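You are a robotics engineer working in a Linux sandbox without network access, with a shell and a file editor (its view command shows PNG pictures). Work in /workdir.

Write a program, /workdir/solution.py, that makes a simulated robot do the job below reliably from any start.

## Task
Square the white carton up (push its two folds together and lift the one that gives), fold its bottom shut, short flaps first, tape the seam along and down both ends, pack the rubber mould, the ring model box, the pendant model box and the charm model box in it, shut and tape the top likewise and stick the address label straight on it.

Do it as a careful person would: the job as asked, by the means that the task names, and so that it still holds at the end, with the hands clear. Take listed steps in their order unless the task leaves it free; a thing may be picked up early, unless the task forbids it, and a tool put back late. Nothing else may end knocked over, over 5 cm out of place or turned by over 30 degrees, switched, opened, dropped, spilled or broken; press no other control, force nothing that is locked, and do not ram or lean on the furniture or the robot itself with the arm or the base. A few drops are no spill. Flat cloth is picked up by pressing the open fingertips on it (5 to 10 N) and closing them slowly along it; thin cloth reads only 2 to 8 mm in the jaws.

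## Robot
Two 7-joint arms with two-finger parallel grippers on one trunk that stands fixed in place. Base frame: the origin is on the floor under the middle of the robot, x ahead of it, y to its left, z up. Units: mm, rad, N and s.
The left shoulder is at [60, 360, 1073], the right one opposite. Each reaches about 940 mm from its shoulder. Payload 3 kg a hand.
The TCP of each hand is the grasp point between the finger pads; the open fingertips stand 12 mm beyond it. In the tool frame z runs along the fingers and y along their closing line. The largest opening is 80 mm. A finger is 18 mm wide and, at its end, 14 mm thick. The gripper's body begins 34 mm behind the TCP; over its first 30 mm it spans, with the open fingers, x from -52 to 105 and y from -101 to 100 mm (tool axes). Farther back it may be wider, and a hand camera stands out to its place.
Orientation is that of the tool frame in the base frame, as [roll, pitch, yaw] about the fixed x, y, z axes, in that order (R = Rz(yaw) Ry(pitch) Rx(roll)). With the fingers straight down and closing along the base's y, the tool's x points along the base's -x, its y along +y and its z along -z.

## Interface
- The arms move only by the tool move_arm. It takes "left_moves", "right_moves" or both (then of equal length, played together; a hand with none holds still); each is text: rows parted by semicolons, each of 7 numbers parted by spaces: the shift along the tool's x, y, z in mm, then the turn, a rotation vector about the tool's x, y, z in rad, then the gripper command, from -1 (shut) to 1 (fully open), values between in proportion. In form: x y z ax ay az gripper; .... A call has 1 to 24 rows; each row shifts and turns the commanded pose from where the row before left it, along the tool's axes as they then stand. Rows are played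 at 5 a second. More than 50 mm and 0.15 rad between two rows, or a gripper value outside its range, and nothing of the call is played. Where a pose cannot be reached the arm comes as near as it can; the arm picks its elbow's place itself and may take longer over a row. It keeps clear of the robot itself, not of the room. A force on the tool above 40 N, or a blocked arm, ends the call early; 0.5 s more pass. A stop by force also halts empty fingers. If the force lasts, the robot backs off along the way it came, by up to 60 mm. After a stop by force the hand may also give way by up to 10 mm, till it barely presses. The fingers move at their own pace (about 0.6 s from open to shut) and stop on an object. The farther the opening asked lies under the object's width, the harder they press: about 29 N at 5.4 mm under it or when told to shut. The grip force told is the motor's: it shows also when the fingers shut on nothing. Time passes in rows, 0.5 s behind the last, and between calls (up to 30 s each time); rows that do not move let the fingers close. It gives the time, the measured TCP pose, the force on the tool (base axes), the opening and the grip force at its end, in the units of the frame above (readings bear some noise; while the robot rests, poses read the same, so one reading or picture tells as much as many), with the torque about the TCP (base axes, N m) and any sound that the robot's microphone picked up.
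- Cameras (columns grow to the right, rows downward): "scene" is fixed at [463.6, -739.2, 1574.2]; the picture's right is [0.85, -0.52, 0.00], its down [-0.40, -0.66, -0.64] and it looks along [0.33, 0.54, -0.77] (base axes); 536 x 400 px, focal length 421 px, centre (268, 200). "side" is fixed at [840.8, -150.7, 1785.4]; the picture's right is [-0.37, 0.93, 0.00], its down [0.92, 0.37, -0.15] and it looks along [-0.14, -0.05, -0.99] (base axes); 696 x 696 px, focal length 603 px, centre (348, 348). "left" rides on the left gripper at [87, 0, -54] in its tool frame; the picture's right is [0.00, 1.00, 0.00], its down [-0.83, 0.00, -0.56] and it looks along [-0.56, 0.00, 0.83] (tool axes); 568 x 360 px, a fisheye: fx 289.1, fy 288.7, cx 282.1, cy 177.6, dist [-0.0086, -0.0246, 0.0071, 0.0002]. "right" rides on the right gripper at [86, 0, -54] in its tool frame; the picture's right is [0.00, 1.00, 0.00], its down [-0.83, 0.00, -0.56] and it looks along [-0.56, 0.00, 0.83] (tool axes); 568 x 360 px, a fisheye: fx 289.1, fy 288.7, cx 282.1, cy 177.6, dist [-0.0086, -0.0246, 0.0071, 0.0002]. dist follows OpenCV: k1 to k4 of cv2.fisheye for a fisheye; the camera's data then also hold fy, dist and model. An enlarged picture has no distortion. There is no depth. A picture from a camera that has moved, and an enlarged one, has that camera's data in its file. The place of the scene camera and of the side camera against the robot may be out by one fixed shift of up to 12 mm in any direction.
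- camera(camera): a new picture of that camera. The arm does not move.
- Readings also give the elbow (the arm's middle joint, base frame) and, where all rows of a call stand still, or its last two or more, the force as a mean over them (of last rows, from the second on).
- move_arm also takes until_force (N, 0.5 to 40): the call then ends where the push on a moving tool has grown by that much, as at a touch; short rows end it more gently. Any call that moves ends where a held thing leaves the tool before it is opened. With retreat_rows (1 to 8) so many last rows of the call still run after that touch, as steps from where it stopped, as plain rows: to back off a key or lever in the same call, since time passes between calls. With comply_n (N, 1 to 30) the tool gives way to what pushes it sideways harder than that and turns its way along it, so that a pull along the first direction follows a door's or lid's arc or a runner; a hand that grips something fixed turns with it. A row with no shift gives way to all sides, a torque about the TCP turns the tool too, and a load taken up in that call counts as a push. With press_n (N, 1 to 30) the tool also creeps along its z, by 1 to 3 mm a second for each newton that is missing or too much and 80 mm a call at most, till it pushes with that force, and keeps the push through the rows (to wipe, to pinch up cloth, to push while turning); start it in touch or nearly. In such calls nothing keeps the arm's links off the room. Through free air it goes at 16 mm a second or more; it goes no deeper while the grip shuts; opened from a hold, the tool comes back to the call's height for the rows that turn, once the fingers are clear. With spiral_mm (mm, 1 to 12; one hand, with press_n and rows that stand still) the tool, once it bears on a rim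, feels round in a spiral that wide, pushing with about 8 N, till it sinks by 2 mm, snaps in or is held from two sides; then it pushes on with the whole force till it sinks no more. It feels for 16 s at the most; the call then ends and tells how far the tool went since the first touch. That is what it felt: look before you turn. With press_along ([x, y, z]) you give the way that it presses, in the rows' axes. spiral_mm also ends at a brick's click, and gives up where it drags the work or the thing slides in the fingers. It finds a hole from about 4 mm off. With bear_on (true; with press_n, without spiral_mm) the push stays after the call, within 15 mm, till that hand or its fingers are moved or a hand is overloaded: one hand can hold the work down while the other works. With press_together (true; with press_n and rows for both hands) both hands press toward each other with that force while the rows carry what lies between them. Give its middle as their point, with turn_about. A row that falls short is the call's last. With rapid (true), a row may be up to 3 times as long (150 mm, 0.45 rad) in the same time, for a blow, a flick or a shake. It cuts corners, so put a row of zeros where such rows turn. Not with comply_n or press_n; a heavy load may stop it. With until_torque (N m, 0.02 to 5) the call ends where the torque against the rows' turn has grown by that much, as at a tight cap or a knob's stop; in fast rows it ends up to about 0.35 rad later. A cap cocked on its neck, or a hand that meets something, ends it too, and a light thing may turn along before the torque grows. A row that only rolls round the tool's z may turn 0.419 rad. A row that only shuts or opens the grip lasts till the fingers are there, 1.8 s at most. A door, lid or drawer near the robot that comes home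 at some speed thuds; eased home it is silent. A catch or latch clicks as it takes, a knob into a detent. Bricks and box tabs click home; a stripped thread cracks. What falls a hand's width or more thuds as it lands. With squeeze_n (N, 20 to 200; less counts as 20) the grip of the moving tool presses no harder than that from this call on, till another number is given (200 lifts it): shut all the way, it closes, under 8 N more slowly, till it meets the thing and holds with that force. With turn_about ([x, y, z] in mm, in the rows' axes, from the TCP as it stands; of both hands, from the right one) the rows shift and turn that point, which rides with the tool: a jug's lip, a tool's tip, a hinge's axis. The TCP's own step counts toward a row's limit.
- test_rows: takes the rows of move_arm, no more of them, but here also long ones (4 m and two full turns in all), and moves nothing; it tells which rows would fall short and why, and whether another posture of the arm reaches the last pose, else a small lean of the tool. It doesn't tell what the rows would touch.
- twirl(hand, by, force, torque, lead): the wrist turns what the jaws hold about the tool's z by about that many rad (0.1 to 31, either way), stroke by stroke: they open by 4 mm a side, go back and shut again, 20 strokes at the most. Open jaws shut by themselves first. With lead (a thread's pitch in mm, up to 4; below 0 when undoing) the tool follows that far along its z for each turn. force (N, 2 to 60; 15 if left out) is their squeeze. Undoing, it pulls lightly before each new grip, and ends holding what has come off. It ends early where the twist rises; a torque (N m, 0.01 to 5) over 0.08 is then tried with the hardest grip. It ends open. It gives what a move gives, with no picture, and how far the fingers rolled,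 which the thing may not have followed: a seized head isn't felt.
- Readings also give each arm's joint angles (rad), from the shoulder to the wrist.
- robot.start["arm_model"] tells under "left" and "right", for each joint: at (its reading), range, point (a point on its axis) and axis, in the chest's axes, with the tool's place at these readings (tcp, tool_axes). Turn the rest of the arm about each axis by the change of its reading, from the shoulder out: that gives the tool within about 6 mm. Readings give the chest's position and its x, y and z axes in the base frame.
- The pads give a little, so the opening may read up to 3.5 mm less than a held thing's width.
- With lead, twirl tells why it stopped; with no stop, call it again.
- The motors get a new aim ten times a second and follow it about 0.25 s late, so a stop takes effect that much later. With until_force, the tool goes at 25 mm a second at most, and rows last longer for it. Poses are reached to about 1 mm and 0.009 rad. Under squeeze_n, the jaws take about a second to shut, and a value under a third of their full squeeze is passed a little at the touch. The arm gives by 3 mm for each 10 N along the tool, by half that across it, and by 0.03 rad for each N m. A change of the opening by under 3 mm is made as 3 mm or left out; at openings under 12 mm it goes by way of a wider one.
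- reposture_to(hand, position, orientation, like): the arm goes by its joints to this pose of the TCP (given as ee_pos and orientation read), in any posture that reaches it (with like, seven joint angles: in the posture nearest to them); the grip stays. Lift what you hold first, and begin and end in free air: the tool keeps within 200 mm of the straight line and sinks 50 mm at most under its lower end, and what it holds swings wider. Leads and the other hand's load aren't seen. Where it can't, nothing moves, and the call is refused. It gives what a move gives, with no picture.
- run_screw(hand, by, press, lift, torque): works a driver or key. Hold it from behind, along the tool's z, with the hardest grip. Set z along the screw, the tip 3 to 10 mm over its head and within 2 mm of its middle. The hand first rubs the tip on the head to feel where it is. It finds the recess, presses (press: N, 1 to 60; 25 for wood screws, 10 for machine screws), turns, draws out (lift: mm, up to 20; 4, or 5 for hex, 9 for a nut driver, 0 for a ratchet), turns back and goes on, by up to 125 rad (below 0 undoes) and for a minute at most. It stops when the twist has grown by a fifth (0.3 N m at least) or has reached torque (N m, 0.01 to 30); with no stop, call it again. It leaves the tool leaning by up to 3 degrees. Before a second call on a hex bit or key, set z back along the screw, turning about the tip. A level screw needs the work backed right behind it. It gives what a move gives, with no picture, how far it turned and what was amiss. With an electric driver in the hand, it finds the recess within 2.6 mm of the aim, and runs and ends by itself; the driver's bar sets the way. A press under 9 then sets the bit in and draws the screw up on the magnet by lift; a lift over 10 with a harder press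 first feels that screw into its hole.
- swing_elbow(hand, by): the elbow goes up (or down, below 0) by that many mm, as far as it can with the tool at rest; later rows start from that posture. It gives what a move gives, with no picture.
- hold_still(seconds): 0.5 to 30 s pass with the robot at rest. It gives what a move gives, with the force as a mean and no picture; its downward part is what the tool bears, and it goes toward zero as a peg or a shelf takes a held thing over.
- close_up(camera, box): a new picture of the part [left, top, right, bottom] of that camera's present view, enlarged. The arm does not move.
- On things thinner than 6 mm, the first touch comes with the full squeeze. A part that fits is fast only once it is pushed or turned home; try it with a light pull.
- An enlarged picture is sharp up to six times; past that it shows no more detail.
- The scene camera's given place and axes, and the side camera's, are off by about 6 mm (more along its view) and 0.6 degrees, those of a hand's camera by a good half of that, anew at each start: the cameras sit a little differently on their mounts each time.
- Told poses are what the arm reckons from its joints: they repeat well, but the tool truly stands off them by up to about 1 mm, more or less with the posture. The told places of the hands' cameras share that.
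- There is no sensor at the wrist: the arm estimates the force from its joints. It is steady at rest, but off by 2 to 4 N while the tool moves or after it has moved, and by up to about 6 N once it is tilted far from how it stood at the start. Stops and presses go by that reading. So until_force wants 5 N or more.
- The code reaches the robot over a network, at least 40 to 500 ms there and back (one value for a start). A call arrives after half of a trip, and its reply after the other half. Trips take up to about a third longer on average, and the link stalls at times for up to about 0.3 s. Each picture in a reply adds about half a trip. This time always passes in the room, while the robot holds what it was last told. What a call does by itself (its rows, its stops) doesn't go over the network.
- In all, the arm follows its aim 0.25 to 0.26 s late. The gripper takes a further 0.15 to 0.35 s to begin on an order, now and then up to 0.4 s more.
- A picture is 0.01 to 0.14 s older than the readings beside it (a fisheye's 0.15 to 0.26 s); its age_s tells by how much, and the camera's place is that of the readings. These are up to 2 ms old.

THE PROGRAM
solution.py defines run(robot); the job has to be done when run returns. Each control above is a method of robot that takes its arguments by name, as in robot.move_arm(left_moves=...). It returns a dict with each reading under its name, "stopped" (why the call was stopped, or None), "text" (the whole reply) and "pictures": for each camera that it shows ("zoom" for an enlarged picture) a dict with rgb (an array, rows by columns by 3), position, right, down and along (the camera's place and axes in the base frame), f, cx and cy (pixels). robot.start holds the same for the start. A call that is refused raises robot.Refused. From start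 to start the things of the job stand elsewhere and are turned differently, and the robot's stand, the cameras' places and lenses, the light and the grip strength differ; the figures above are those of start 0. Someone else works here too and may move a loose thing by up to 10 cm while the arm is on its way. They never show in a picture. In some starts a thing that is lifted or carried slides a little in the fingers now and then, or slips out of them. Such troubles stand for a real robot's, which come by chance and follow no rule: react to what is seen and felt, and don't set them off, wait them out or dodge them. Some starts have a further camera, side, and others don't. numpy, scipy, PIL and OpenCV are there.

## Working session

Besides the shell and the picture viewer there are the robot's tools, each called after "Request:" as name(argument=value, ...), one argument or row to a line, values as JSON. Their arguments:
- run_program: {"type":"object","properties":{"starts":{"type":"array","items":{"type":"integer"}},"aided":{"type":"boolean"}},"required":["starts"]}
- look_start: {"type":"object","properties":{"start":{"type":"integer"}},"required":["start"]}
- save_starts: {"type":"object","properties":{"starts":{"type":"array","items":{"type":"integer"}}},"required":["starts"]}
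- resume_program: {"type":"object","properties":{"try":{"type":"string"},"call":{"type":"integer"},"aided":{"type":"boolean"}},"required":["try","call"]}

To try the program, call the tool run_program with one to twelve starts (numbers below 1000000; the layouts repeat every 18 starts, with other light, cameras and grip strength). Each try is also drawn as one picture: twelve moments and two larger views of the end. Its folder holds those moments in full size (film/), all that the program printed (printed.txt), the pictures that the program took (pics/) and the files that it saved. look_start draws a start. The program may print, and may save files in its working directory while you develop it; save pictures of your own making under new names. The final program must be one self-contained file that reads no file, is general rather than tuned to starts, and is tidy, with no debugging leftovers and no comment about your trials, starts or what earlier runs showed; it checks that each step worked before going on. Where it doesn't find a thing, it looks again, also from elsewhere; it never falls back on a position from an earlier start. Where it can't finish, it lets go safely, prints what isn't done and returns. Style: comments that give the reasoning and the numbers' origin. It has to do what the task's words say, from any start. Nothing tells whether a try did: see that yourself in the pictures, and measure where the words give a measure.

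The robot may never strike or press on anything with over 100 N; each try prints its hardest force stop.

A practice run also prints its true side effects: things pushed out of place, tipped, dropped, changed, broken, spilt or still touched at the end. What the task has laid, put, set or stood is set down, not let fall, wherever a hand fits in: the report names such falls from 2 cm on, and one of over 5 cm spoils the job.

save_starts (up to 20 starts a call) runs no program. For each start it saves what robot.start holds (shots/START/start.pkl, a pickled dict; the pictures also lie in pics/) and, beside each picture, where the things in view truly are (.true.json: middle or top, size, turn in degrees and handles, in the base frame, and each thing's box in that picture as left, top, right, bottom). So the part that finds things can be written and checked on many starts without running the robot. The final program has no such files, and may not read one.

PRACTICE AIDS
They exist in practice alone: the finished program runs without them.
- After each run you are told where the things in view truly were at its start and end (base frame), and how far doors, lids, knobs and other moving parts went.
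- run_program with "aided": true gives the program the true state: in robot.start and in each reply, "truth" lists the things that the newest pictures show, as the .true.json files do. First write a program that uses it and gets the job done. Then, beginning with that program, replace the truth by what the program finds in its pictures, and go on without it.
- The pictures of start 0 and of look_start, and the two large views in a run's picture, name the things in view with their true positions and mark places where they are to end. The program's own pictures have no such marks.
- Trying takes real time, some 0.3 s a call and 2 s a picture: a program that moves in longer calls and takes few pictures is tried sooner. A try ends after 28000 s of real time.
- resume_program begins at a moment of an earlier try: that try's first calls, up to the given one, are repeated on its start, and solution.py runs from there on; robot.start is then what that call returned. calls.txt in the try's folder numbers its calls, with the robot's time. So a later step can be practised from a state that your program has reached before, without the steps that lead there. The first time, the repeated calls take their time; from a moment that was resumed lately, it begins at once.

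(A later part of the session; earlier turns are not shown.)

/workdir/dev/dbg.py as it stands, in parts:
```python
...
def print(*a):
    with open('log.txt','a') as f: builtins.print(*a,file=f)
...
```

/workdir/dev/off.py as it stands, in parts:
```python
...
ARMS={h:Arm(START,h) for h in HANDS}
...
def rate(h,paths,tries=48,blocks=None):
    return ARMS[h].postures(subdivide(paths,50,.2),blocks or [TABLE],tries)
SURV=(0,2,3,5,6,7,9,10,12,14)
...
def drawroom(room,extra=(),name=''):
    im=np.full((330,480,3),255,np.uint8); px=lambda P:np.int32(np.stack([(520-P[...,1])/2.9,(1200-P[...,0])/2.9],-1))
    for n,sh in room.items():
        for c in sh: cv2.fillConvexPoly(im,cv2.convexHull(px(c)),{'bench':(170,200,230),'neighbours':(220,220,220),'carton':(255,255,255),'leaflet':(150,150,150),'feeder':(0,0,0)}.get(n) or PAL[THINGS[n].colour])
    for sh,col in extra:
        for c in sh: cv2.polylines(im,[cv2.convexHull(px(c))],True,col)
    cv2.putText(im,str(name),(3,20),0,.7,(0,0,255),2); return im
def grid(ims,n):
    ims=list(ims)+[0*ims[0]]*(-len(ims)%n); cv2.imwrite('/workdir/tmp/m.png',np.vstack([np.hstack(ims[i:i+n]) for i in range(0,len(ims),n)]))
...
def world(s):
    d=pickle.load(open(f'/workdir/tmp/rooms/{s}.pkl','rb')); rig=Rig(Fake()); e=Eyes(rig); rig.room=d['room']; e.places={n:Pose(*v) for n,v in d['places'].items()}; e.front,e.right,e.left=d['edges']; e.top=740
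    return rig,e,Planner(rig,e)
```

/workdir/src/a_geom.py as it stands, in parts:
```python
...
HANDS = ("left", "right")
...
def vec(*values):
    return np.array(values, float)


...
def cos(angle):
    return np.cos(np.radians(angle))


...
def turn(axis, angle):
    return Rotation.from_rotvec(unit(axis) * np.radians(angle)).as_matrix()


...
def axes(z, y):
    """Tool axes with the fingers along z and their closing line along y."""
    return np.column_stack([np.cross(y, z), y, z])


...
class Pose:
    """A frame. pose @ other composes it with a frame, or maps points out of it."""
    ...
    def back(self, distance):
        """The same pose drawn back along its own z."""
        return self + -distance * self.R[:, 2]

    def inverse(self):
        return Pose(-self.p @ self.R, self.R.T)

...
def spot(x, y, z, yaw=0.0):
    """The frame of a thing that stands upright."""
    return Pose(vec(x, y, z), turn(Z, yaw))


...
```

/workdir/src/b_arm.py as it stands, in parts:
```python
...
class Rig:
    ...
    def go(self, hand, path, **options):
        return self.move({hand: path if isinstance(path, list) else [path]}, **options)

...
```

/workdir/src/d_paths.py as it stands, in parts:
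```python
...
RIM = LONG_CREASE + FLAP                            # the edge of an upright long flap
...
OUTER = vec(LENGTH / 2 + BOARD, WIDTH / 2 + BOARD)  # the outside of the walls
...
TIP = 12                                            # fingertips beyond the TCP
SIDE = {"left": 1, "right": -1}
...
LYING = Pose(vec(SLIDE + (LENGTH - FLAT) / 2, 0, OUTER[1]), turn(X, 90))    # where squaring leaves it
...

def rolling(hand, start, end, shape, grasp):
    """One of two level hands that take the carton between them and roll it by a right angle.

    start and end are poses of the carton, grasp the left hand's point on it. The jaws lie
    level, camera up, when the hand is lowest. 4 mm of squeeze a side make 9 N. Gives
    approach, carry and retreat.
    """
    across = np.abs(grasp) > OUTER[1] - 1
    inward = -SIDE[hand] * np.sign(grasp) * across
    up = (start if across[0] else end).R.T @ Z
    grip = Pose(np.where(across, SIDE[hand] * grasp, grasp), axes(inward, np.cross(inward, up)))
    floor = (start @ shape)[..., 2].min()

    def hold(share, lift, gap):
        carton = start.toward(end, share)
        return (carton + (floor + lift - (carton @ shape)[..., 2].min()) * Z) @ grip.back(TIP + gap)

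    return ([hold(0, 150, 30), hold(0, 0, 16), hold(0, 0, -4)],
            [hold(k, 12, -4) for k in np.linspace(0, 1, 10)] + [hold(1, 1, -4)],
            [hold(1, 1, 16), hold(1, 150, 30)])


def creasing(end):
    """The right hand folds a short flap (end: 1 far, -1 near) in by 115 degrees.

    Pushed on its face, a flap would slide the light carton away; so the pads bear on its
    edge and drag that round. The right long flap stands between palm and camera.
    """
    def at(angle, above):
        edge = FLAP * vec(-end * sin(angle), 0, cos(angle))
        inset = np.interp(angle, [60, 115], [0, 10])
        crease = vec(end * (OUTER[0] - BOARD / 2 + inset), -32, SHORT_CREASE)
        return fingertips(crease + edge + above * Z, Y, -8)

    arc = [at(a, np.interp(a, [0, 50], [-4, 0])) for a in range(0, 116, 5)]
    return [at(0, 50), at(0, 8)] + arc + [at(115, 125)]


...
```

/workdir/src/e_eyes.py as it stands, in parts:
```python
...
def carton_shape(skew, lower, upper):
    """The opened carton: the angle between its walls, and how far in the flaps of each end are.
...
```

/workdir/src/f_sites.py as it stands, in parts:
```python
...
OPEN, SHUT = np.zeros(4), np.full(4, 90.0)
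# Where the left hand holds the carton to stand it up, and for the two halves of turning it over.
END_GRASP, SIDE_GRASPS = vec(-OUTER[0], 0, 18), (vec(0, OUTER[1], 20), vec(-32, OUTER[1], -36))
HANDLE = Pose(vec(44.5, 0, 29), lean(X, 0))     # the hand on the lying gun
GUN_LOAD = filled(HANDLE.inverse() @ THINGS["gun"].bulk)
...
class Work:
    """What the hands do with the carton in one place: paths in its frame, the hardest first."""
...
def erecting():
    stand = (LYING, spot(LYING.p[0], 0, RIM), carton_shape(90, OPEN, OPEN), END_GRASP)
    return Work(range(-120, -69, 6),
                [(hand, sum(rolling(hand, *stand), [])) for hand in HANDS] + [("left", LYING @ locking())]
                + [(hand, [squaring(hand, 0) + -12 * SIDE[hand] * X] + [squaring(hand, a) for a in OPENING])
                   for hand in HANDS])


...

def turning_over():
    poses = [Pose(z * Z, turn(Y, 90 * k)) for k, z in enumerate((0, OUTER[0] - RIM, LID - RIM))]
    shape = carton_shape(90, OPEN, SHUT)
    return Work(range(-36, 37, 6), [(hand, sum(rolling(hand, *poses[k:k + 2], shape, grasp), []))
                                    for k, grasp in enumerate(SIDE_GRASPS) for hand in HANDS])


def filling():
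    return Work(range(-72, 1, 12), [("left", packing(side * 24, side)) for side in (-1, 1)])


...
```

```bash
cd /workdir && cat dev/mk.sh dev/dbg.py dev/e1.py dev/off.py dev/last.sh dev/mont.py tmp/p1.py tmp/p2.py tmp/v6.py
```

```text
#!/bin/bash
cd /workdir; cat src/*.py dev/armdata.py dev/dbg.py ${1:-dev/e1.py} > solution.py; python3 -m py_compile solution.py
# ---- development hooks (never part of the final program)
import builtins, pickle, time, traceback
np.set_printoptions(suppress=True,linewidth=200,precision=2)
def print(*a):
    with open('log.txt','a') as f: builtins.print(*a,file=f)
DBG={'n':0,'truth':{},'hop':False}
_note=Rig.note
def note(s,r):
    _note(s,r)
    if r.get('heard'): print('   heard',r['heard'])
    if r['stopped'] and 'as was asked' not in r['stopped']: print('   STOP',r['stopped'][:150])
    for k,v in r.items():
        if 'out of reach' in k: print('   !',k,v)
Rig.note=note
_hop=Rig.hop
def hop(s,h,q):
    t=s.reading['time']; d=np.abs(q-s.joints(h)).max(); ok=_hop(s,h,q); e=np.abs(q-s.joints(h)).max()
    if not ok or e>0.15 or DBG['hop'] or s.reading['time']-t>6: print('   hop',h,ok,'d%.2f err %.2f %.1fs'%(d,e,s.reading['time']-t),q)
    return ok
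Rig.hop=hop
_init=Rig.__init__
def init(s,robot):
    if 'arm_model' not in robot.start:
        r=robot.hold_still(seconds=0.5); pics=robot.start.get('pictures'); robot.start.update(r); robot.start.update(ARM); robot.start['pictures']=pics
    _init(s,robot); DBG['rig']=s
    for h in HANDS:
        if s.reading[h+'_finger_force']>15: s.jaws[h]=0
Rig.__init__=init
def st(tag,hs=HANDS):
    s=DBG['rig']; print(tag,'t=%.0f'%s.reading['time'],' | '.join('%s p%s F%s o%.1f'%(h[0],s.pose(h).p.round(1),s.force(h),s.opening(h)) for h in hs))
def tr(tag='',more=(),T=None):
    T={t['name']:t for t in (T or DBG['rig'].reading.get('truth') or [])}; DBG['truth'].update(T); o=[]
    for n,t in sorted(T.items()):
        if 'now' in t and 'carton' in n: o.append(''.join(w[0] for w in n.replace('back','K').split()[2:])+'=%g'%(round(t['now'],1 if 'wall' in n else 0)+0))
        elif n=='white carton' or any(m in n for m in more): o.append('%s %s y%s t%s'%(n.split()[-1 if n=='white carton' else 0],[int(x) for x in t.get('centre',t.get('top'))],t['yaw'],t.get('tilt')))
    print('  T',tag,' '.join(o)); return DBG['truth']
def dproj(c,P):
    d=np.asarray(P,float)-c['position']; x,y,z=d@c['right'],d@c['down'],d@c['along']
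    if c.get('model')=='fisheye':
        r=np.hypot(x,y)+1e-9; t=np.arctan2(r,z)
        return np.stack([c['cx']+c['f']*t*x/r,c['cy']+c['fy']*t*y/r],-1)
    return np.stack([c['cx']+c['f']*x/z,c['cy']+c['f']*y/z],-1)
def snap(cam,name=None,P=None,rad=220,more=()):
    robot=DBG['rig'].robot; r=robot.camera(camera=cam); p=r['pictures'][cam]; T=r.get('truth')
    if P is not None:
        uv=dproj(p,P); k=rad/norm(P-p['position'])*p['f']; H,W=p['rgb'].shape[:2]
        try: p=robot.close_up(camera=cam,box=[int(max(0,uv[0]-k)),int(max(0,uv[1]-k)),int(min(W,uv[0]+k)),int(min(H,uv[1]+k))])['pictures']['zoom']
        except Exception as e: print('zoom',e)
    if name:
        im=p['rgb'][:,:,::-1]; DBG['n']+=1; name='v%02d_%s'%(DBG['n'],name)
        cv2.imwrite(name+'.png',im[::-1,::-1] if cam in HANDS else im); pickle.dump(dict(p,poses={h:(DBG['rig'].pose(h).p,DBG['rig'].pose(h).R) for h in HANDS},truth=T),open(name+'.pkl','wb'))
    return tr(name or '',more,T) if T else None
def campose(pos,target,right):
    al=unit(target-pos); r=unit(right-al*(right@al)); R=np.column_stack([r,np.cross(al,r),al])@np.array([[0,1,0],[-0.828,0,-0.561],[-0.561,0,0.828]])
    R=Rotation.from_matrix(R).as_matrix(); return Pose(pos-R@[86.5,0,-54],R)
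def truecarton(up):
    T=DBG['truth']; c=vec(*T['white carton']['centre']); a=T['white carton']['yaw']; u=turn(Z,a)@X; w=np.cross(Z,u)*-up
    th=[t['now'] for n,t in T.items() if n.endswith(('left wall','right wall'))]; th=th[0] if th else 90
    m=c+76.75*(u*cos(th)+w*sin(th)); return spot(m[0],m[1],740,wrap(a+30,180)-30)
def view(x,y,z,az,nadir):
    R=lean(turn(Z,az)@X,nadir-34); return Pose(vec(x,y,z)-R@vec(86.5,0,-54),R)
V={'left':[(430,250,0,25),(520,-40,60,30),(540,0,-15,22),(600,420,-80,45)],'right':[(540,-240,10,22),(600,-200,-75,35),(430,-500,0,25),(600,-580,80,45)]}
def run(robot):
  try:
    rig=Rig(robot); rig.room={'unknown':Block(spot(900,0,0),(1400,3000,940))}; out=[]
    rig.travel('right',[view(380,-620,1200,30,34)])
    for h in HANDS:
        for x,y,az,n in V[h]:
            rig.travel(h,[view(x,y,1180,az,n)]); r=robot.camera(camera=h)
            out.append(dict(r['pictures'][h],hand=h,truth=r.get('truth'),reading={k:v for k,v in rig.reading.items() if k not in('pictures','truth')}))
    pickle.dump(out,open('survey.pkl','wb')); st('end')
  except Exception: print(traceback.format_exc())
import glob,pickle,time
exec(''.join(open(f).read() for f in sorted(glob.glob('/workdir/src/*.py'))))
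np.set_printoptions(suppress=True,linewidth=200,precision=2)
START=pickle.load(open('/workdir/shots/13/start.pkl','rb'))
ARMS={h:Arm(START,h) for h in HANDS}
TABLE=boxes((365,1200,-1500,1500,0,740))[0]
def rate(h,paths,tries=48,blocks=None):
    return ARMS[h].postures(subdivide(paths,50,.2),blocks or [TABLE],tries)
SURV=(0,2,3,5,6,7,9,10,12,14)
def truth(s):
    import json
    T={t['name']:t for f in glob.glob(f'/workdir/shots/{s%18}/pics/*.true.json') for t in json.load(open(f))['things']}
    if s%18==7: T['white carton']=dict(centre=[744,-300,742],yaw=-127)
    return T
PAL={'bench':(40,70,110),'white':(255,255,255),'dark':(60,60,60),'green':(0,200,0),'red':(0,0,255),'blue':(255,60,0),'amber':(0,200,255)}
def classes(p): return np.uint8(sum(p.colours[k][...,None]*np.array(v) for k,v in PAL.items())*p.seen[...,None])

class Fake:
    class Refused(Exception): pass
    def __init__(s): s.start=START
def replay(f):
    """runs Eyes.survey on saved pictures"""
    D=pickle.load(open(f,'rb')); robot=Fake(); rig=Rig(robot); eyes=Eyes(rig); T={}
    def look_round(h):
        out=[]
        for d in D:
            if d['hand']==h:
                rig.reading=d['reading']; robot.camera=lambda camera:{'pictures':{h:d}}; out.append(eyes.shoot(h)); T.update({t['name']:t for t in d['truth'] or []})
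        return out
    eyes.look_round=look_round; rig.park=rig.shift=lambda *a,**k:0; rig.travel=lambda h,*p:p[0]; rig.touch=lambda *a:Pose(vec(0,0,752.5))
    eyes.survey(); return eyes,T
def drawroom(room,extra=(),name=''):
    im=np.full((330,480,3),255,np.uint8); px=lambda P:np.int32(np.stack([(520-P[...,1])/2.9,(1200-P[...,0])/2.9],-1))
    for n,sh in room.items():
        for c in sh: cv2.fillConvexPoly(im,cv2.convexHull(px(c)),{'bench':(170,200,230),'neighbours':(220,220,220),'carton':(255,255,255),'leaflet':(150,150,150),'feeder':(0,0,0)}.get(n) or PAL[THINGS[n].colour])
    for sh,col in extra:
        for c in sh: cv2.polylines(im,[cv2.convexHull(px(c))],True,col)
    cv2.putText(im,str(name),(3,20),0,.7,(0,0,255),2); return im
def grid(ims,n):
    ims=list(ims)+[0*ims[0]]*(-len(ims)%n); cv2.imwrite('/workdir/tmp/m.png',np.vstack([np.hstack(ims[i:i+n]) for i in range(0,len(ims),n)]))
def overlay(p,shapes,im=None):
    im=p.rgb[:,:,::-1].copy() if im is None else im; im=np.uint8(im*(0.5+0.5*p.seen[...,None]))
    for sh in shapes: cv2.drawContours(im,cv2.findContours(np.uint8(p.outline(sh)),cv2.RETR_EXTERNAL,1)[0],-1,(255,0,255))
    return im[::-1,::-1]
def world(s):
    d=pickle.load(open(f'/workdir/tmp/rooms/{s}.pkl','rb')); rig=Rig(Fake()); e=Eyes(rig); rig.room=d['room']; e.places={n:Pose(*v) for n,v in d['places'].items()}; e.front,e.right,e.left=d['edges']; e.top=740
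    return rig,e,Planner(rig,e)
#!/bin/bash
# usage: last.sh cols width  -> prints newest run's log, montage of its v*.png into tmp/m.png
d=$(ls -d /workdir/runs/* | sort -V | tail -1); echo $d; cut -c1-${CUT:-260} $d/log.txt | tail -${TAIL:-80}
cd /workdir; ls $d/v*.png >/dev/null 2>&1 && python3 dev/mont.py ${1:-3} ${2:-500} $d/v*.png
date
import sys,cv2,numpy as np,os
def mont(files,out,cols=3,w=None):
    ims=[cv2.imread(f) for f in files]
    if w: ims=[cv2.resize(i,(w,int(i.shape[0]*w/i.shape[1])),interpolation=cv2.INTER_AREA) for i in ims]
    H=max(i.shape[0] for i in ims);W=max(i.shape[1] for i in ims)
    rows=(len(ims)+cols-1)//cols
    M=np.zeros((rows*H,cols*W,3),np.uint8)
    for k,(i,f) in enumerate(zip(ims,files)):
        i=i.copy(); cv2.putText(i,os.path.basename(f)[:-4],(4,14),0,0.5,(0,255,255),1)
        M[k//cols*H:k//cols*H+i.shape[0],k%cols*W:k%cols*W+i.shape[1]]=i
    cv2.imwrite(out,M)
if __name__=='__main__':
    mont(sys.argv[3:],'tmp/m.png',int(sys.argv[1]),int(sys.argv[2]) or None)
exec(open('/workdir/dev/off.py').read())
import sys
W=dict(er=(erecting,0,THINGS['carton'].shape),s1=(sealing,RIM,carton_shape(90,OPEN,OPEN)),fl=(turning_over,RIM,carton_shape(90,OPEN,SHUT)),pk=(filling,LID,carton_shape(90,SHUT,OPEN)),s2=(sealing,LID,carton_shape(90,SHUT,OPEN)),lb=(addressing,LID,carton_shape(90,SHUT,SHUT)))
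exec(sys.argv[3] if len(sys.argv)>3 else '')
for s in map(int,sys.argv[1].split(',')):
    rig,e,pl=world(s); c=e.places['carton']; o=[]
    for n in sys.argv[2].split(','):
        w,z,sh=W[n]; t=time.time()
        if n=='s2': [rig.room.pop(g,0) for g in GOODS]
        try: c=pl.site(spot(*c.p[:2],740+z,c.yaw),sh,w()); o.append('%s %d,%d,%d e%d r%d c%d'%(n,*c.p[:2],round(c.yaw),*np.round(100*vec(*pl.last[:3]))))
        except Trouble: o.append(n+' NONE')
        o[-1]+=' %.0fs'%(time.time()-t)
    print(s,'|'.join(o),flush=True)
exec(open('/workdir/dev/off.py').read())
w=erecting()
xs=(400,470,540,610,680,750); ys=(-130,-200,-270,-340,-410); yaws=(-120,-105,-90,-75,-60)
W=[spot(x,y,740,a) for x in xs for a in yaws for y in ys]
E=[rate(h,[P@path for P in W],24)[1] for h,path in w.paths]
print('rollL | rollR | lock | sqL | sqR')
for r in range(6): print(' | '.join(' '.join(''.join('.' if v<=0 else str(min(9,int(v*10+.01))) for v in g) for g in e.reshape(6,5,5)[r]) for e in E),xs[r])
for s in(0,5,6,7,12):
    rig,e,pl=world(s); S=[spot(e.front+85,y,740,a) for a in (-105,-90,-75) for y in range(-100,-440,-30)]
    g=pl.gaps(S,w.balls,('feeder','gun'))[1:]; print(s,e.front,' '.join(''.join('X' if a<0>b else 'f' if a<0 else 'g' if b<0 else '+' for a,b in r) for r in g.T.reshape(3,-1,2)))
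exec(open('/workdir/dev/off.py').read())
import sys,os,re
ims=[]; os.makedirs('tmp/rooms',exist_ok=True)
_l=locate; Q=[]
def locate(*a):
    r=_l(*a); Q.append(int(r[1]*100)); return r
for f in sys.argv[1:]:
    s=int(re.search(r'start(\d+)',f)[1]); Q.clear(); t=time.time(); e,T=replay(f); T={**truth(s),**T}
    print(s,'%.0fs'%(time.time()-t),e.front,e.right,e.left,[n for n in THINGS if n not in e.places],Q,'err',max(norm(e.places[n].p[:2]-T[n]['centre'][:2]) for n in GOODS if n in e.places).round(1),e.rig.room['leaflet'][0,[0,2],:2].round().ravel())
    pickle.dump(dict(room=e.rig.room,places={n:(p.p,p.R) for n,p in e.places.items()},edges=(e.front,e.right,e.left)),open(f'tmp/rooms/{s%18}.pkl','wb'))
    ims.append(drawroom(e.rig.room,name=s))
grid(ims,4)
```

View /workdir/start0/pics/000_scene.png

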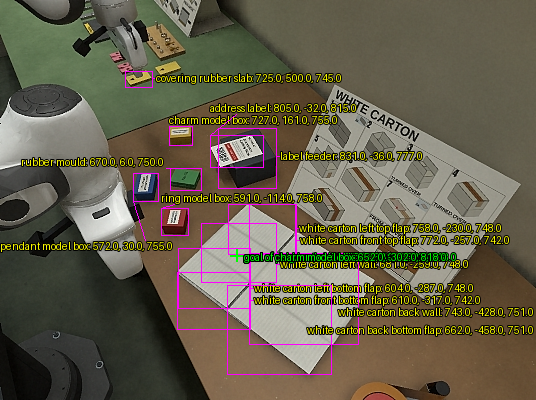

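```bash
cd /workdir && export OMP_NUM_THREADS=1 && cat > tmp/r1.py <<'E'
exec(open('/workdir/dev/off.py').read())
grid([drawroom(world(s)[0].room,name=s) for s in SURV],4)
E
python3 tmp/r1.py; time python3 tmp/p2.py
```

```text
rollL | rollR | lock | sqL | sqR
..... ..... 11443 1321. ..... | ..124 .1133 13344 13444 23434 | 56653 321.. 11... ..... ..... | 76531 77532 67542 56532 55432 | 1...1 11122 22223 43333 33334 400
..... ..... .0122 24322 0.... | ...11 ..112 .1123 .1132 .1222 | 77643 53211 1.... 1.... ..... | 7542. 76531 76542 66532 56431 | 32233 33344 44445 65455 65556 470
..... ..... ..... 33543 21... | ..... ..... ..... ..... ..... | 76643 65433 10... ..... ..... | 6530. 7542. 76530 76531 66531 | 44445 55556 76667 77777 88778 540
..... ..... ..... 12342 321.. | ..... ..... ..... ..... ..... | 76542 76542 21... ..... ..... | 43... 653.. 7542. 6642. 7642. | 76677 87788 88888 88888 88878 610
..... ..... ..... .011. 53211 | ..... ..... ..... ..... ..... | 543.. 66530 42110 ..... ..... | 2.... 43... 642.. 653.. 6530. | 88899 88998 88888 88888 77777 680
..... ..... ..... ..... 4442. | ..... ..... ..... ..... ..... | ..... 6541. 5441. ..... ..... | ..... ..... 4.... 53... 540.. | 78888 78888 77777 66665 44432 750
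0 482.5 ++++++++++++ ++++++++gggg +++++ggggggg
5 432.5 +++++++gg+++ gggggggggg++ ggggggggggg+
6 432.5 ++f+++++++++ ++++++++++++ ++gggggggggg
7 532.5 ++++++++++++ ++++++++++++ ++++++gggggg
12 432.5 fff+fffff+++ ++++++++++++ +++g++++++gg
real	0m6.391s
user	0m6.303s
sys	0m0.084s
```

View /workdir/tmp/m.png

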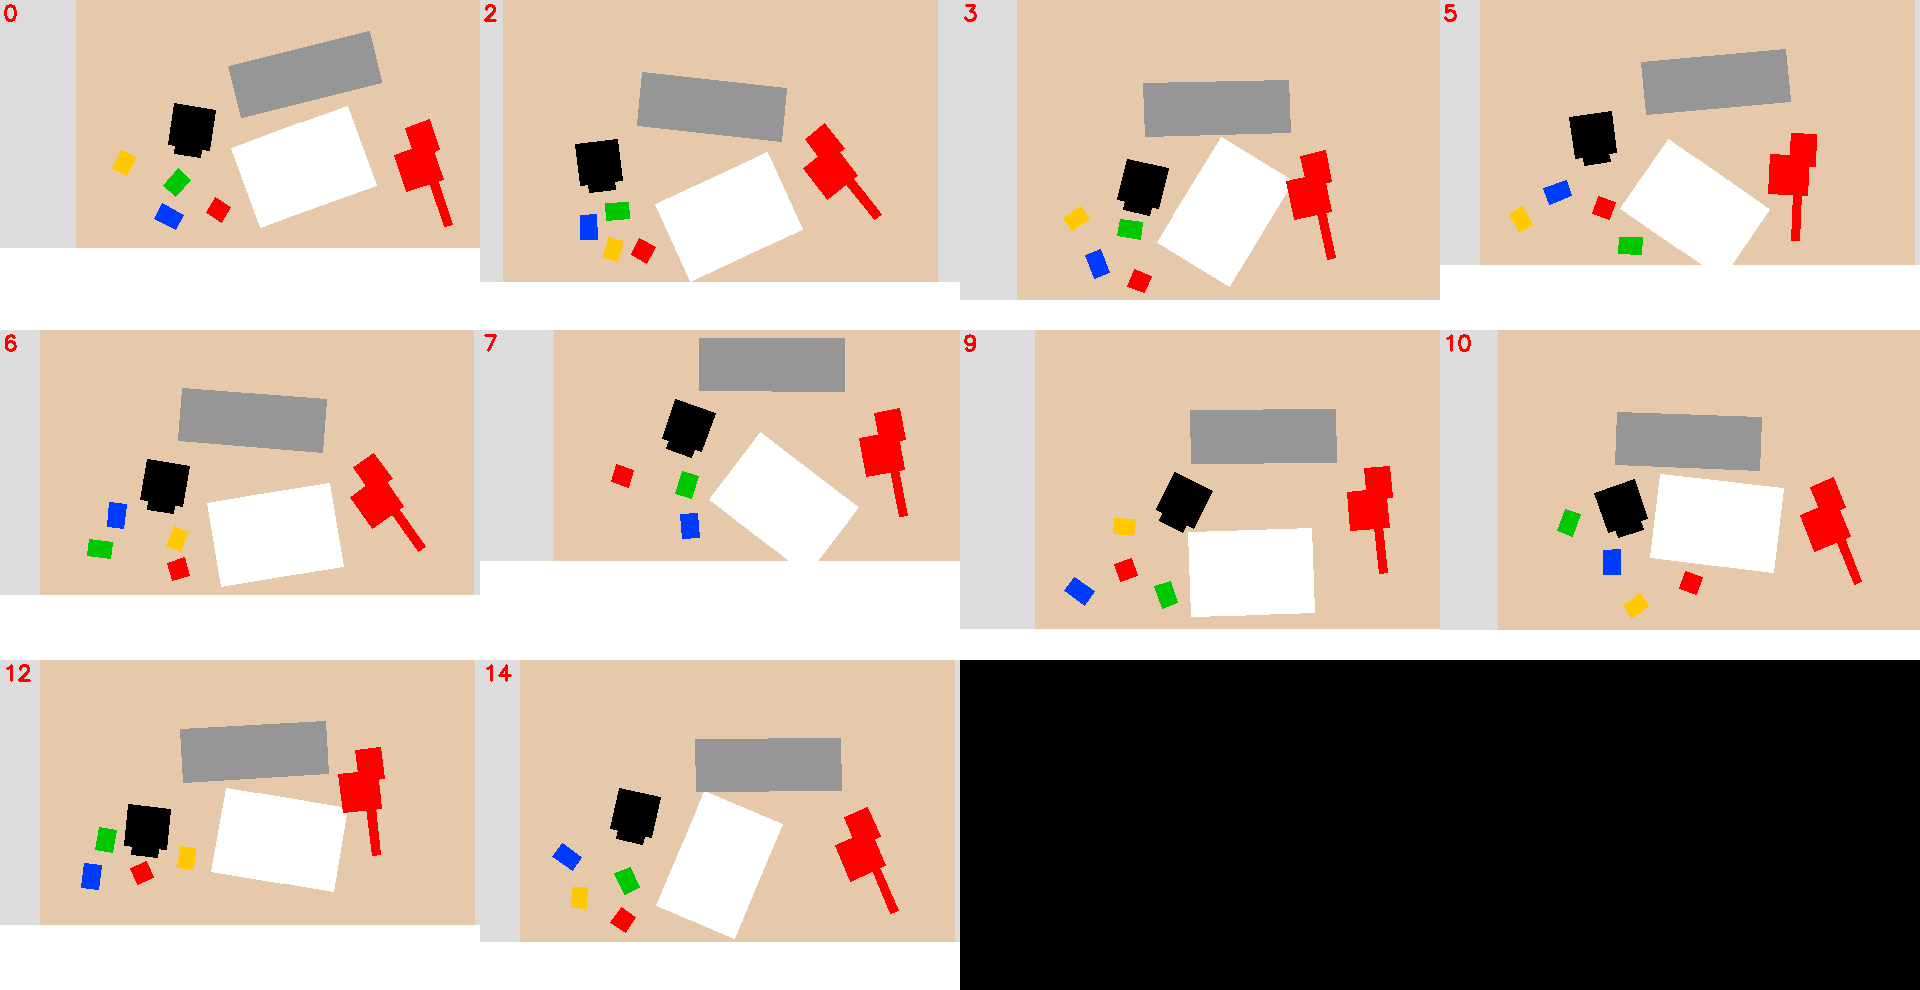

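```bash
cd /workdir && export OMP_NUM_THREADS=1 && cat > tmp/p3.py <<'E'
exec(open('/workdir/dev/off.py').read())
print(ARMS['left'].low,ARMS['left'].high)
# static ease of a level hand on the end wall for each roll (0 = camera up, + = away from robot)
rolls=range(-180,180,20)
print(' '*16,list(rolls))
for x,y in ((470,-250),(560,-250),(640,-250),(640,-350)):
  for yaw in (-120,-105,-90,-75,-60,-45):
    o=[]
    for tilt in (0,12):
      for h in HANDS:
        inward=SIDE[h]*X
        P=[[spot(x,y,740,yaw)@Pose(vec(5,0,110)-inward*108,turn(Y,SIDE[h]*tilt)@turn(X,-r)@axes(inward,np.cross(inward,Z))).back(12)] for r in rolls]
        e=rate(h,P,40)[1]; o.append(''.join('.' if v<=0 else str(min(9,int(v*10+.01))) for v in e)); o[-1]=o[-1][:9]+'|'+o[-1][9:]
    print(x,y,'%5d'%yaw,'  '.join(o))
E
time python3 tmp/p3.py
```

```text
[-2.86 -1.73 -2.86  0.1  -2.86 -0.58 -3.65] [2.86 1.73 2.86 3.04 2.86 3.12 2.08]
                 [-180, -160, -140, -120, -100, -80, -60, -40, -20, 0, 20, 40, 60, 80, 100, 120, 140, 160]
470 -250  -120 555555555|5553.1355  333333333|333333113  666666666|665311366  222222222|222222112
470 -250  -105 666666666|66652.126  666666666|666662145  777777777|777511147  555555555|555551144
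470 -250   -90 667777777|777763.13  888888888|888852357  666666676|666652124  777777777|777752466
470 -250   -75 455566566|555555422  999999999|999852367  344444444|444444323  999999999|999851468
470 -250   -60 .12222222|311222211  888888888|888752357  .........|.........  999999999|999752368
470 -250   -45 100111111|111111110  666666666|666641356  000000000|000000..0  888888888|888753457
560 -250  -120 444444444|4441.1344  555555555|555551115  444444444|4441.2444  555555555|555541334
560 -250  -105 666666565|6664.1246  888888888|888741146  666666666|666312366  777777777|777732256
560 -250   -90 666666666|66663..24  999999999|999731357  666666666|666621135  999999999|999731458
560 -250   -75 577777777|667675113  878877888|888631357  566666666|666664213  999999999|999631468
560 -250   -60 122333333|323333221  555555555|555521355  .1111111.|..1.1111.  777777777|777631467
560 -250   -45 ..1111111|11111111.  .........|.........  .........|.........  222222222|222211222
640 -250  -120 .........|.........  777777777|77774.125  .........|.........  777777777|777631246
640 -250  -105 444444444|4442.1344  999999999|999621247  555555555|5541.2455  999999999|999521358
640 -250   -90 666666665|65551.135  888888888|888511357  666666666|6663.1246  999999999|998512468
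640 -250   -75 666666666|666652.24  555555555|5554.2355  655566666|666552024  777777777|777412467
640 -250   -60 344444444|444444421  .........|.........  222222222|222222222  000000000|0000.0000
640 -250   -45 ..1111111|11111111.  .........|.........  .........|.........  .........|.........
640 -350  -120 .........|.........  899999999|999631136  .........|.........  888888888|888621257
640 -350  -105 .........|.........  888888888|888521157  111111111|111..1111  999999999|999521367
640 -350   -90 443434344|3443..134  776767777|777411357  334444434|4342.1343  888888888|888511468
640 -350   -75 444444444|444442.13  222223232|2222.1222  334344334|344341023  444444444|4444.1344
640 -350   -60 233333333|323333311  .........|.........  111111111|111111111  .........|.........
640 -350   -45 ..1111111|11111111.  .........|.........  .........|.........  .........|.........
real	0m10.024s
user	0m9.966s
sys	0m0.048s
```

```bash
cd /workdir && ls bak; ls runs/023* runs/052_start0; head -c 700 runs/052_start0/calls.txt; tail -n 3 runs/052_start0/calls.txt | cut -c1-200; for r in 023 024; do f=$(ls runs/${r}*/solution.py 2>/dev/null); [ -n "$f" ] && awk '/^def run/{p=1} p' $f; done
```

```text
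src_0814
runs/023_start13:
calls.txt
film
film.png
log.txt
pics
printed.txt
solution.py
v01_fold.pkl
v01_fold.png
v02_free.pkl
v02_free.png

runs/052_start0:
calls.txt
film
film.png
log.txt
pics
printed.txt
solution.py
survey.pkl
1 1.5 s reposture_to
2 3.2 s reposture_to
3 3.9 s move_arm
4 5.7 s reposture_to
5 6.4 s move_arm
6 6.5 s camera
7 8.3 s reposture_to
8 10.0 s reposture_to
9 10.7 s move_arm
10 10.8 s camera
11 12.4 s reposture_to
12 14.0 s reposture_to
13 14.8 s move_arm
14 14.8 s camera
15 16.5 s reposture_to
16 18.1 s reposture_to
17 19.7 s reposture_to
18 20.5 s move_arm
19 20.6 s camera
20 22.0 s reposture_to
21 24.2 s reposture_to
22 25.8 s move_arm
23 25.8 s camera
24 27.6 s reposture_to
25 29.3 s reposture_to
26 30.1 s move_arm
27 30.1 s camera
28 31.7 s reposture_to
29 33.2 s reposture_to
30 34.8 s reposture_to
31 35.5 s move_arm
32 35.6 s camera
33 37.5 s reposture_to
34 39.3 s reposture_to
35 40.0 34 39.3 s reposture_to
35 40.0 s move_arm
36 40.1 s camera
def run(robot):
    b=B(robot); c,u,v=cframe(b)
    square(b,c,u,v,100)
    b.go('right',press_n=12,press_along=(b.cmd['right'][1].T@-Z).tolist(),bear_on=True,rest=4); b.st('cradle'); b.tr()
    b.rel('left',-60*u+30*Z); b.rel('left',200*Z); look(b); c,u,v=cframe(b)
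    sidefold(b,'left',c,u,v)
    b.rel('right',10*Z+10*u,step=4); b.rel('right',40*Z+40*u); b.rel('right',100*Z); look(b,'free',c+60*Z)
def run(robot):
    b=B(robot); look(b); c,u,v=cframe(b)
    standup(b,c,u,v,84); print(b.T()['white carton'])
```

```bash
cd /workdir && awk '/^def (square|sidefold|standup)/{p=1;print;next} /^def |^class /{p=0} p' runs/024*/solution.py; cut -c1-220 runs/023*/log.txt; for r in 033 034; do echo == $r; awk '/^def run/{p=1} p' runs/${r}*/solution.py; done
```

```text
def square(b,c,u,v,shift=110):
    RL=lean(u,0); RR=lean(-u,-15)
    pl=c-u*117; pr=c+u*277
    b.mv(left=(pl+100*Z,RL,50),right=(pr+100*Z,RR,50))
    b.mv(left=(pl+13.5*Z,),right=(pr+15*Z,))
    b.rel('right',-40*u,until_force=6,step=3)
    p0=b.cmd['right'][0]; l0=b.cmd['left'][0]
    arc=lambda a,pre=0: p0+150*(cos(a)*u+sin(a)*Z)-(150+pre)*u-5*Z
    b.mv(left=[(l0+3*u,)],right=[(arc(2,3),),(arc(8,3),)],step=3,rest=2)
    L=[];Rr=[]
    for a in [8,8,8,8,10,12,14,16,20]+list(range(24,91,6)):
        pre=np.interp(a,[16,40,90],[10,2,-3]); s=shift*np.clip((a-20)/52,0,1); R=lean(u,np.clip((a-50)*0.25,0,10))
        fold=l0+(s+pre+9)*u; fold[2]=745
        p=l0+(s+pre)*u if a<48 else fold+65*(cos(a)*u+sin(a)*Z)-R@[-52,0,-38]
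        L.append((p,R)); Rr.append((arc(a,pre)+s*u+Z*np.interp(a,[20,60],[0,3]),))
    for i,j in((0,4),(4,9),(9,12),(12,15),(15,18),(18,30)):
        b.mv(left=L[i:j],right=Rr[i:j],step=8); b.st('arc'); b.tr()
def sidefold(b,h,c,u,v,amax=105):
    d=u if h=='left' else -u
    hh=c-105*d-44.5*v+105*Z
    P=lambda a,r,off=15: hh+r*(-v*cos(a)+d*sin(a))+off*(-d*cos(a)-v*sin(a))
    R=lambda a: lean(d*cos(a)+v*sin(a),72,-1)
    path=[(P(a,45-a*0.2),R(np.clip((a-40)*0.45,0,30))) for a in range(0,amax+1,5)]
    pre=(P(0,45,60),R(0))
    plan2(b,h,[(pre[0]+200*Z,pre[1]),pre]+path); b.go(h,*pre,0)
    for i,j in((0,13),(13,19),(19,30)):
        b.mv(**{h:path[i:j]},step=8,rest=3); b.st('fold'); look(b,cam=h)
    look(b,'fold',c+60*Z)
    b.mv(**{h:path[::-3]+[pre]}); look(b,cam=h)
def standup(b,c,u,v,th):
    m=c+105*Z+105/np.tan(np.radians(th))*u
    def hand(d,beta,gap,lift=0):
        R=rot(u,-beta)@lean(d,72+18*beta/90,-1); p=m-d*(107+gap)+Z*(105*cos(beta)+123*sin(beta)-105+lift)
        return p-R@[0,0,12],R
    D={'left':u,'right':-u}
    for h,d in D.items():
        p,R=hand(d,0,40); plan2(b,h,[(p+200*Z,R),(p,R)]+[hand(d,k,0,10) for k in range(0,91,15)])
    b.mv(**{h:(*hand(d,0,30),40) for h,d in D.items()})
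    b.mv(**{h:hand(d,0,-3) for h,d in D.items()},step=8,rest=2); b.st('sq'); look(b)
    b.mv(**{h:[hand(d,k,-3-k/90,15) for k in range(0,46,5)] for h,d in D.items()},step=15); b.st('45'); look(b,'45',c+100*Z)
    b.mv(**{h:[hand(d,k,-3-k/90,15) for k in range(45,91,5)] for h,d in D.items()},step=15); b.st('90'); look(b)
    b.mv(**{h:hand(d,90,-4,1) for h,d in D.items()},step=5); b.st('down'); look(b,'down',c+100*Z)
    b.mv(**{h:hand(d,90,30,1) for h,d in D.items()},step=4); b.mv(**{h:hand(d,90,50,150) for h,d in D.items()}); look(b,'rel',c+100*Z)
   STOP stopped in row 9 (right hand): the force on the tool changed by as much as was asked; the 
arc t=10.8 l p[554.9, 6.8, 754.3] F[2.7, 22.0, 5.8] o50.0 | r p[513.9, -366.2, 769.7] F[-1.9, -21.0, 2.7] o50.0
  T  white carton [544.0, -106.0, 742.0] y-96.0 t0 Kbf=0 Kw=172.3 fbf=0 lbf=0 ltf=0 lw=7.7 rbf=0 rtf=0 rw=7.7
arc t=12.7 l p[554.8, 7.2, 753.9] F[3.5, 19.2, 5.7] o50.2 | r p[514.8, -358.2, 801.8] F[-1.2, -19.0, 4.8] o50.0
  T  white carton [544.0, -106.0, 742.0] y-96.0 t0 Kbf=0 Kw=159.6 fbf=0 lbf=0 ltf=0 lw=20.4 rbf=0 rtf=0 rw=20.4
arc t=14.5 l p[551.1, -23.2, 753.4] F[1.8, 9.7, 1.8] o50.0 | r p[513.6, -369.5, 839.9] F[-0.7, -7.2, 2.8] o50.0
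  T  white carton [540.0, -138.0, 742.0] y-96.0 t0 Kbf=0 Kw=143.1 fbf=0 lbf=0 ltf=0 lw=36.9 rbf=0 rtf=0 rw=36.9
   OFF left [1.5 3.  0.3] 0.006
arc t=16.4 l p[548.1, -54.6, 759.0] F[0.8, 4.1, 0.7] o50.0 | r p[513.5, -371.6, 873.2] F[-1.2, -3.3, 0.6] o50.0
  T  white carton [537.0, -170.0, 743.0] y-96.0 t0 Kbf=0 Ktf=0 Kw=126.6 lbf=0 ltf=0 lw=53.4 rbf=0 rtf=0 rw=53.4
arc t=17.8 l p[546.6, -75.3, 766.5] F[3.5, 9.6, 7.9] o50.0 | r p[513.7, -366.2, 894.5] F[-1.1, -7.1, 0.2] o50.0
  T  white carton [534.0, -202.0, 743.0] y-96.0 t0 Kbf=0 Ktf=0 Kw=110.1 lbf=0 ltf=0 lw=69.9 rbf=0 rtf=0 rw=69.9
arc t=19.7 l p[545.4, -61.8, 763.6] F[2.4, 4.3, 0.0] o50.0 | r p[519.2, -317.1, 902.7] F[-0.3, -2.7, 0.2] o50.0
  T  white carton [530.0, -223.0, 742.0] y-96.0 t0 Kbf=0 Ktf=0 Kw=82.6 lbf=0 ltf=0 lw=97.4 rbf=0 rtf=0 rw=97.4
   ! right_still pressing with : 12
cradle t=21.3 l p[545.4, -61.3, 762.9] F[4.2, 4.0, -0.2] o50.0 | r p[519.4, -316.9, 891.3] F[0.9, -3.0, 2.9] o50.0
  T  white carton [530.0, -225.0, 742.0] y-96.0 t0 Kbf=0 Ktf=0 Kw=80.4 lbf=0 ltf=0 lw=99.6 rbf=0 rtf=0 rw=99.6
   ! right_still pressing with : 12
   ! right_still pressing with : 12
  T None white carton [530.0, -225.0, 742.0] y-96.0 t0 Kbf=0 Ktf=0 Kw=79.3 fbf=0 ftf=0 lw=100.7 rbf=0 rtf=0 rw=100.7
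  plan left 0.23 4 direct -0.4 6
   reposture [-0.04  0.05  0.62  2.34  1.67  1.    0.81]
   ! right_still pressing with : 12
   ! right_still pressing with : 12
fold t=34.5 l p[465.5, -122.2, 845.0] F[-3.1, 27.7, 10.0] o0.0 | r p[521.4, -324.1, 889.4] F[3.2, -20.2, 12.3] o49.8
  T None white carton [531.0, -227.0, 742.0] y-95.0 t0 Kbf=-11 Ktf=0 Kw=82 fbf=0 lbf=61 lw=98 rbf=0 rtf=0 rw=98
   ! right_still pressing with : 12
fold t=37.2 l p[475.4, -128.6, 844.9] F[-10.6, 31.0, 12.8] o0.0 | r p[522.6, -326.5, 889.4] F[9.3, -25.6, 12.0] o49.8
  T None white carton [537.0, -231.0, 742.0] y-98.0 t0 Kbf=-14 Ktf=0 Kw=81.7 fbf=0 lbf=66 lw=98.3 rbf=0 rtf=0 rw=98.3
   ! right_still pressing with : 12
fold t=39.3 l p[483.8, -131.0, 845.3] F[-9.8, 25.5, 10.4] o0.0 | r p[522.2, -325.1, 889.3] F[7.3, -22.0, 11.6] o51.6
  T None white carton [543.0, -231.0, 742.0] y-101.0 t0 Kbf=-16 Ktf=0 Kw=81.3 fbf=0 lbf=66 lw=98.7 rbf=0 rtf=0 rw=98.7
  T fold white carton [543.0, -231.0, 742.0] y-101.0 t0 Kbf=-16 Ktf=0 Kw=81.3 fbf=0 lbf=66 lw=98.7 rbf=0 rtf=0 rw=98.7
   ! right_still pressing with : 12
  T None white carton [535.0, -226.0, 742.0] y-97.0 t0 Kbf=-6 Ktf=0 Kw=79 lbf=39 ltf=0 lw=101 rbf=0 rtf=0 rw=101
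   OFF right [-0.1 -0.2 -7.8] 0.005
  T free white carton [535.0, -198.0, 743.0] y-96.0 t1 Kbf=-4 Ktf=0 Kw=96.3 fbf=-2 lbf=36 ltf=0 lw=83.7 rbf=0 rw=83.7
== 033
def run(robot):
    b=B(robot); look(b,cam='side'); m,u,w,th=sframe(b); print(m,u,th)
    H=m+48*Z; d=-w
    def edge(a,r): 
        R=lean(d,45,1)
        return H-76.7*d+r*(Z*cos(a)+d*sin(a))-R@[0,0,13],R
    b.rel('left',40*Z); b.go('left',*edge(-4,100)); b.go('left',*edge(-4,82)); b.st('free'); 
    for r in(78,76,74,72,70):
        b.go('left',*edge(-4,r)); b.st(r,['left'])
        if b.F('left')[2]>12: break
    for a in range(0,41,4):
        b.go('left',*edge(a,r),step=3); b.st(a); b.tr()
        if b.F('left')[2]>25: break
    look(b,'two',H,cam='side'); b.snap('left','l')
== 034
def run(robot):
    b=B(robot); look(b,cam='side'); m,u,w,th=sframe(b); print(m,u,th)
    H=m+48*Z
    def edge(d,a,r): 
        R=lean(d,45,1); e=lambda a: Z*cos(a)+d*sin(a)
        return H-76.7*d+r*e(a)-9*e(max(a,45))+9*e(45)+Z*np.interp(a,[45,90],[0,1])-R@[0,0,13],R
    b.rel('right',130*Z,step=15); b.rel('right',-100*w+40*Z); b.tr('out')
    for a0,a1 in((40,60),(60,80),(80,90),(90,95)):
        b.mv(left=[edge(-w,k,70) for k in np.linspace(a0,a1,5)],step=8); b.st(a1,['left']); b.tr()
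    b.mv(left=[edge(-w,k,72) for k in range(90,20,-10)]+[edge(-w,20,120),edge(-w,-30,200)]); b.tr('rel')
    b.go('right',*edge(w,-20,200),70) if 0 else None
    plan2(b,'right',[edge(w,0,130),edge(w,0,70),edge(w,90,70)]); b.grip('right',70); b.go('right',*edge(w,0,82)); b.go('right',*edge(w,0,70),step=4); b.st('edge',['right'])
    for a0,a1 in((0,20),(20,40),(40,60),(60,80),(80,95)):
        b.mv(right=[edge(w,k,70) for k in np.linspace(a0,a1,6)],step=8); b.st(a1,['right']); b.tr()
        assert ang(b,'front bottom flap')>a1-15
    b.mv(right=[edge(w,k,72) for k in range(90,20,-10)]+[edge(w,20,120),edge(w,-40,300)]); look(b,'rel',H,cam='side'); m,u,w,th=sframe(b); H=m+48*Z
    R=lean(u,35,1); P=H-60*u
    plan2(b,'left',[tip(P+100*Z,R),tip(P,R)]); b.grip('left',60)
    for z in(40,20,12,9):
        b.go('left',*tip(P+z*Z,R),step=8); b.st(z,['left']); b.tr()
    look(b,'shut',H,cam='side'); look(b,'shut',H)
```

```bash
cd /workdir && export OMP_NUM_THREADS=1 && python3 - <<'E'
import re
p='src/d_paths.py'; s=open(p).read()
a=s.index('def rolling('); b=s.index('def creasing(')
s=s[:a]+'''def rolled(carton, axis, angle, shape):
    """A carton's pose turned about a level axis through it, and resting on the bench again."""
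    turned = Pose(carton.p, turn(axis, angle) @ carton.R)
    return turned + ((carton @ shape)[..., 2].min() - (turned @ shape)[..., 2].min()) * Z


def rolling(hand, carton, axis, angle, shape, grasp):
    """One of two level hands that take the carton between them and roll its top away.

    axis points to the left hand, grasp is that hand's point on the carton. The cameras start
    underneath, as only then the wrists have half a turn to go. The hands rock on their
    fingertips by 6 degrees to keep camera and wrist off the bench. 4 mm of squeeze a side
    make 9 N. Gives approach, carry and retreat.
    """
    inward, point = -SIDE[hand] * axis, carton.R @ grasp
    point = point - (point @ axis) * (axis + inward)
    grip = carton.inverse() @ Pose(carton.p + point, axes(inward, np.cross(Z, inward)))

    def hold(roll, lift, gap):
        rocked = grip @ Pose(0 * Z, turn(Y, 6 * cos(roll)))
        return (rolled(carton, axis, roll, shape) @ rocked).back(TIP) + (lift * Z - gap * inward)

    return ([hold(0, 130, 45), hold(0, 0, 25), hold(0, 0, -3.5)],
            [hold(roll, 14, -3.5) for roll in range(0, angle + 1, 10)] + [hold(angle, 1, -3.5)],
            [hold(angle, 1, 25), hold(angle, 130, 45)])


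'''+s[b:]
s=s.replace("4 mm of squeeze a side\n    make 9 N.","4 mm of squeeze a side\n    make 9 N.")
open(p,'w').write(s)
p='src/f_sites.py'; s=open(p).read()
s=s.replace('''# Where the left hand holds the carton to stand it up, and for the two halves of turning it over.
END_GRASP, SIDE_GRASPS = vec(-OUTER[0], 0, 18), (vec(0, OUTER[1], 20), vec(-32, OUTER[1], -36))
''','''# The two rolls. Their grasps are high enough for the cameras, which reach down by 100 mm.
STANDING_UP = (-X, 90, carton_shape(90, OPEN, OPEN), vec(-OUTER[0], 52, 10))
TURNING_OVER = (Y, 180, carton_shape(90, OPEN, SHUT), vec(0, OUTER[1], -10))
''')
s=s.replace('''    stand = (LYING, spot(LYING.p[0], 0, RIM), carton_shape(90, OPEN, OPEN), END_GRASP)
''','').replace("rolling(hand, *stand)","rolling(hand, LYING, *STANDING_UP)")
a=s.index('def turning_over('); b=s.index('def filling(')
s=s[:a]+'''def turning_over():
    return Work(range(-36, 25, 6), [(hand, sum(rolling(hand, spot(0, 0, 0), *TURNING_OVER), []))
                                    for hand in HANDS])


'''+s[b:]
open(p,'w').write(s)
E
(python3 tmp/p1.py 0,2,3,5,6 er,s1,fl > tmp/o1 &  python3 tmp/p1.py 7,9,10,12,14 er,s1,fl > tmp/o2; wait); cat tmp/o1 tmp/o2
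```

```text
0 er 582,-240,-96 e25 r25 c12 7s|s1 627,-140,-24 e24 r24 c6 9s|fl 612,-140,6 e25 r25 c11 7s
2 er 542,-280,-114 e25 r25 c6 8s|s1 542,0,-6 e19 r25 c9 17s|fl 527,-200,-6 e25 r25 c6 8s
3 er 432,-260,-102 e13 r23 c7 9s|s1 537,-280,6 e18 r20 c7 19s|fl 447,-280,-12 e11 r11 c5 9s
5 er 547,-200,-102 e25 r25 c17 9s|s1 622,-120,-24 e25 r25 c6 10s|fl 562,-60,0 e25 r25 c11 8s
6 er 562,-260,-96 e15 r15 c5 7s|s1 622,-140,-24 e22 r25 c7 11s|fl 562,-260,-6 e25 r25 c12 7s
7 er 632,-300,-96 e25 r25 c11 4s|s1 662,-100,-24 e17 r22 c13 12s|fl 692,-120,0 e25 r25 c5 6s
9 er 450,-360,-108 e19 r19 c5 12s|s1 540,-280,6 e18 r20 c7 23s|fl 465,-340,-6 e25 r25 c5 9s
10 er 462,-280,-102 e14 r14 c12 9s|s1 522,-180,18 e14 r21 c7 26s|fl 462,-180,0 e25 r25 c11 9s
12 er 532,-360,-108 e16 r16 c6 7s|s1 607,-60,-18 e25 r25 c9 12s|fl 562,-320,0 e21 r21 c7 5s
14 er 515,-180,-102 e25 r25 c6 8s|s1 590,-100,-24 e20 r25 c6 19s|fl 515,-160,-6 e25 r25 c5 9s
```

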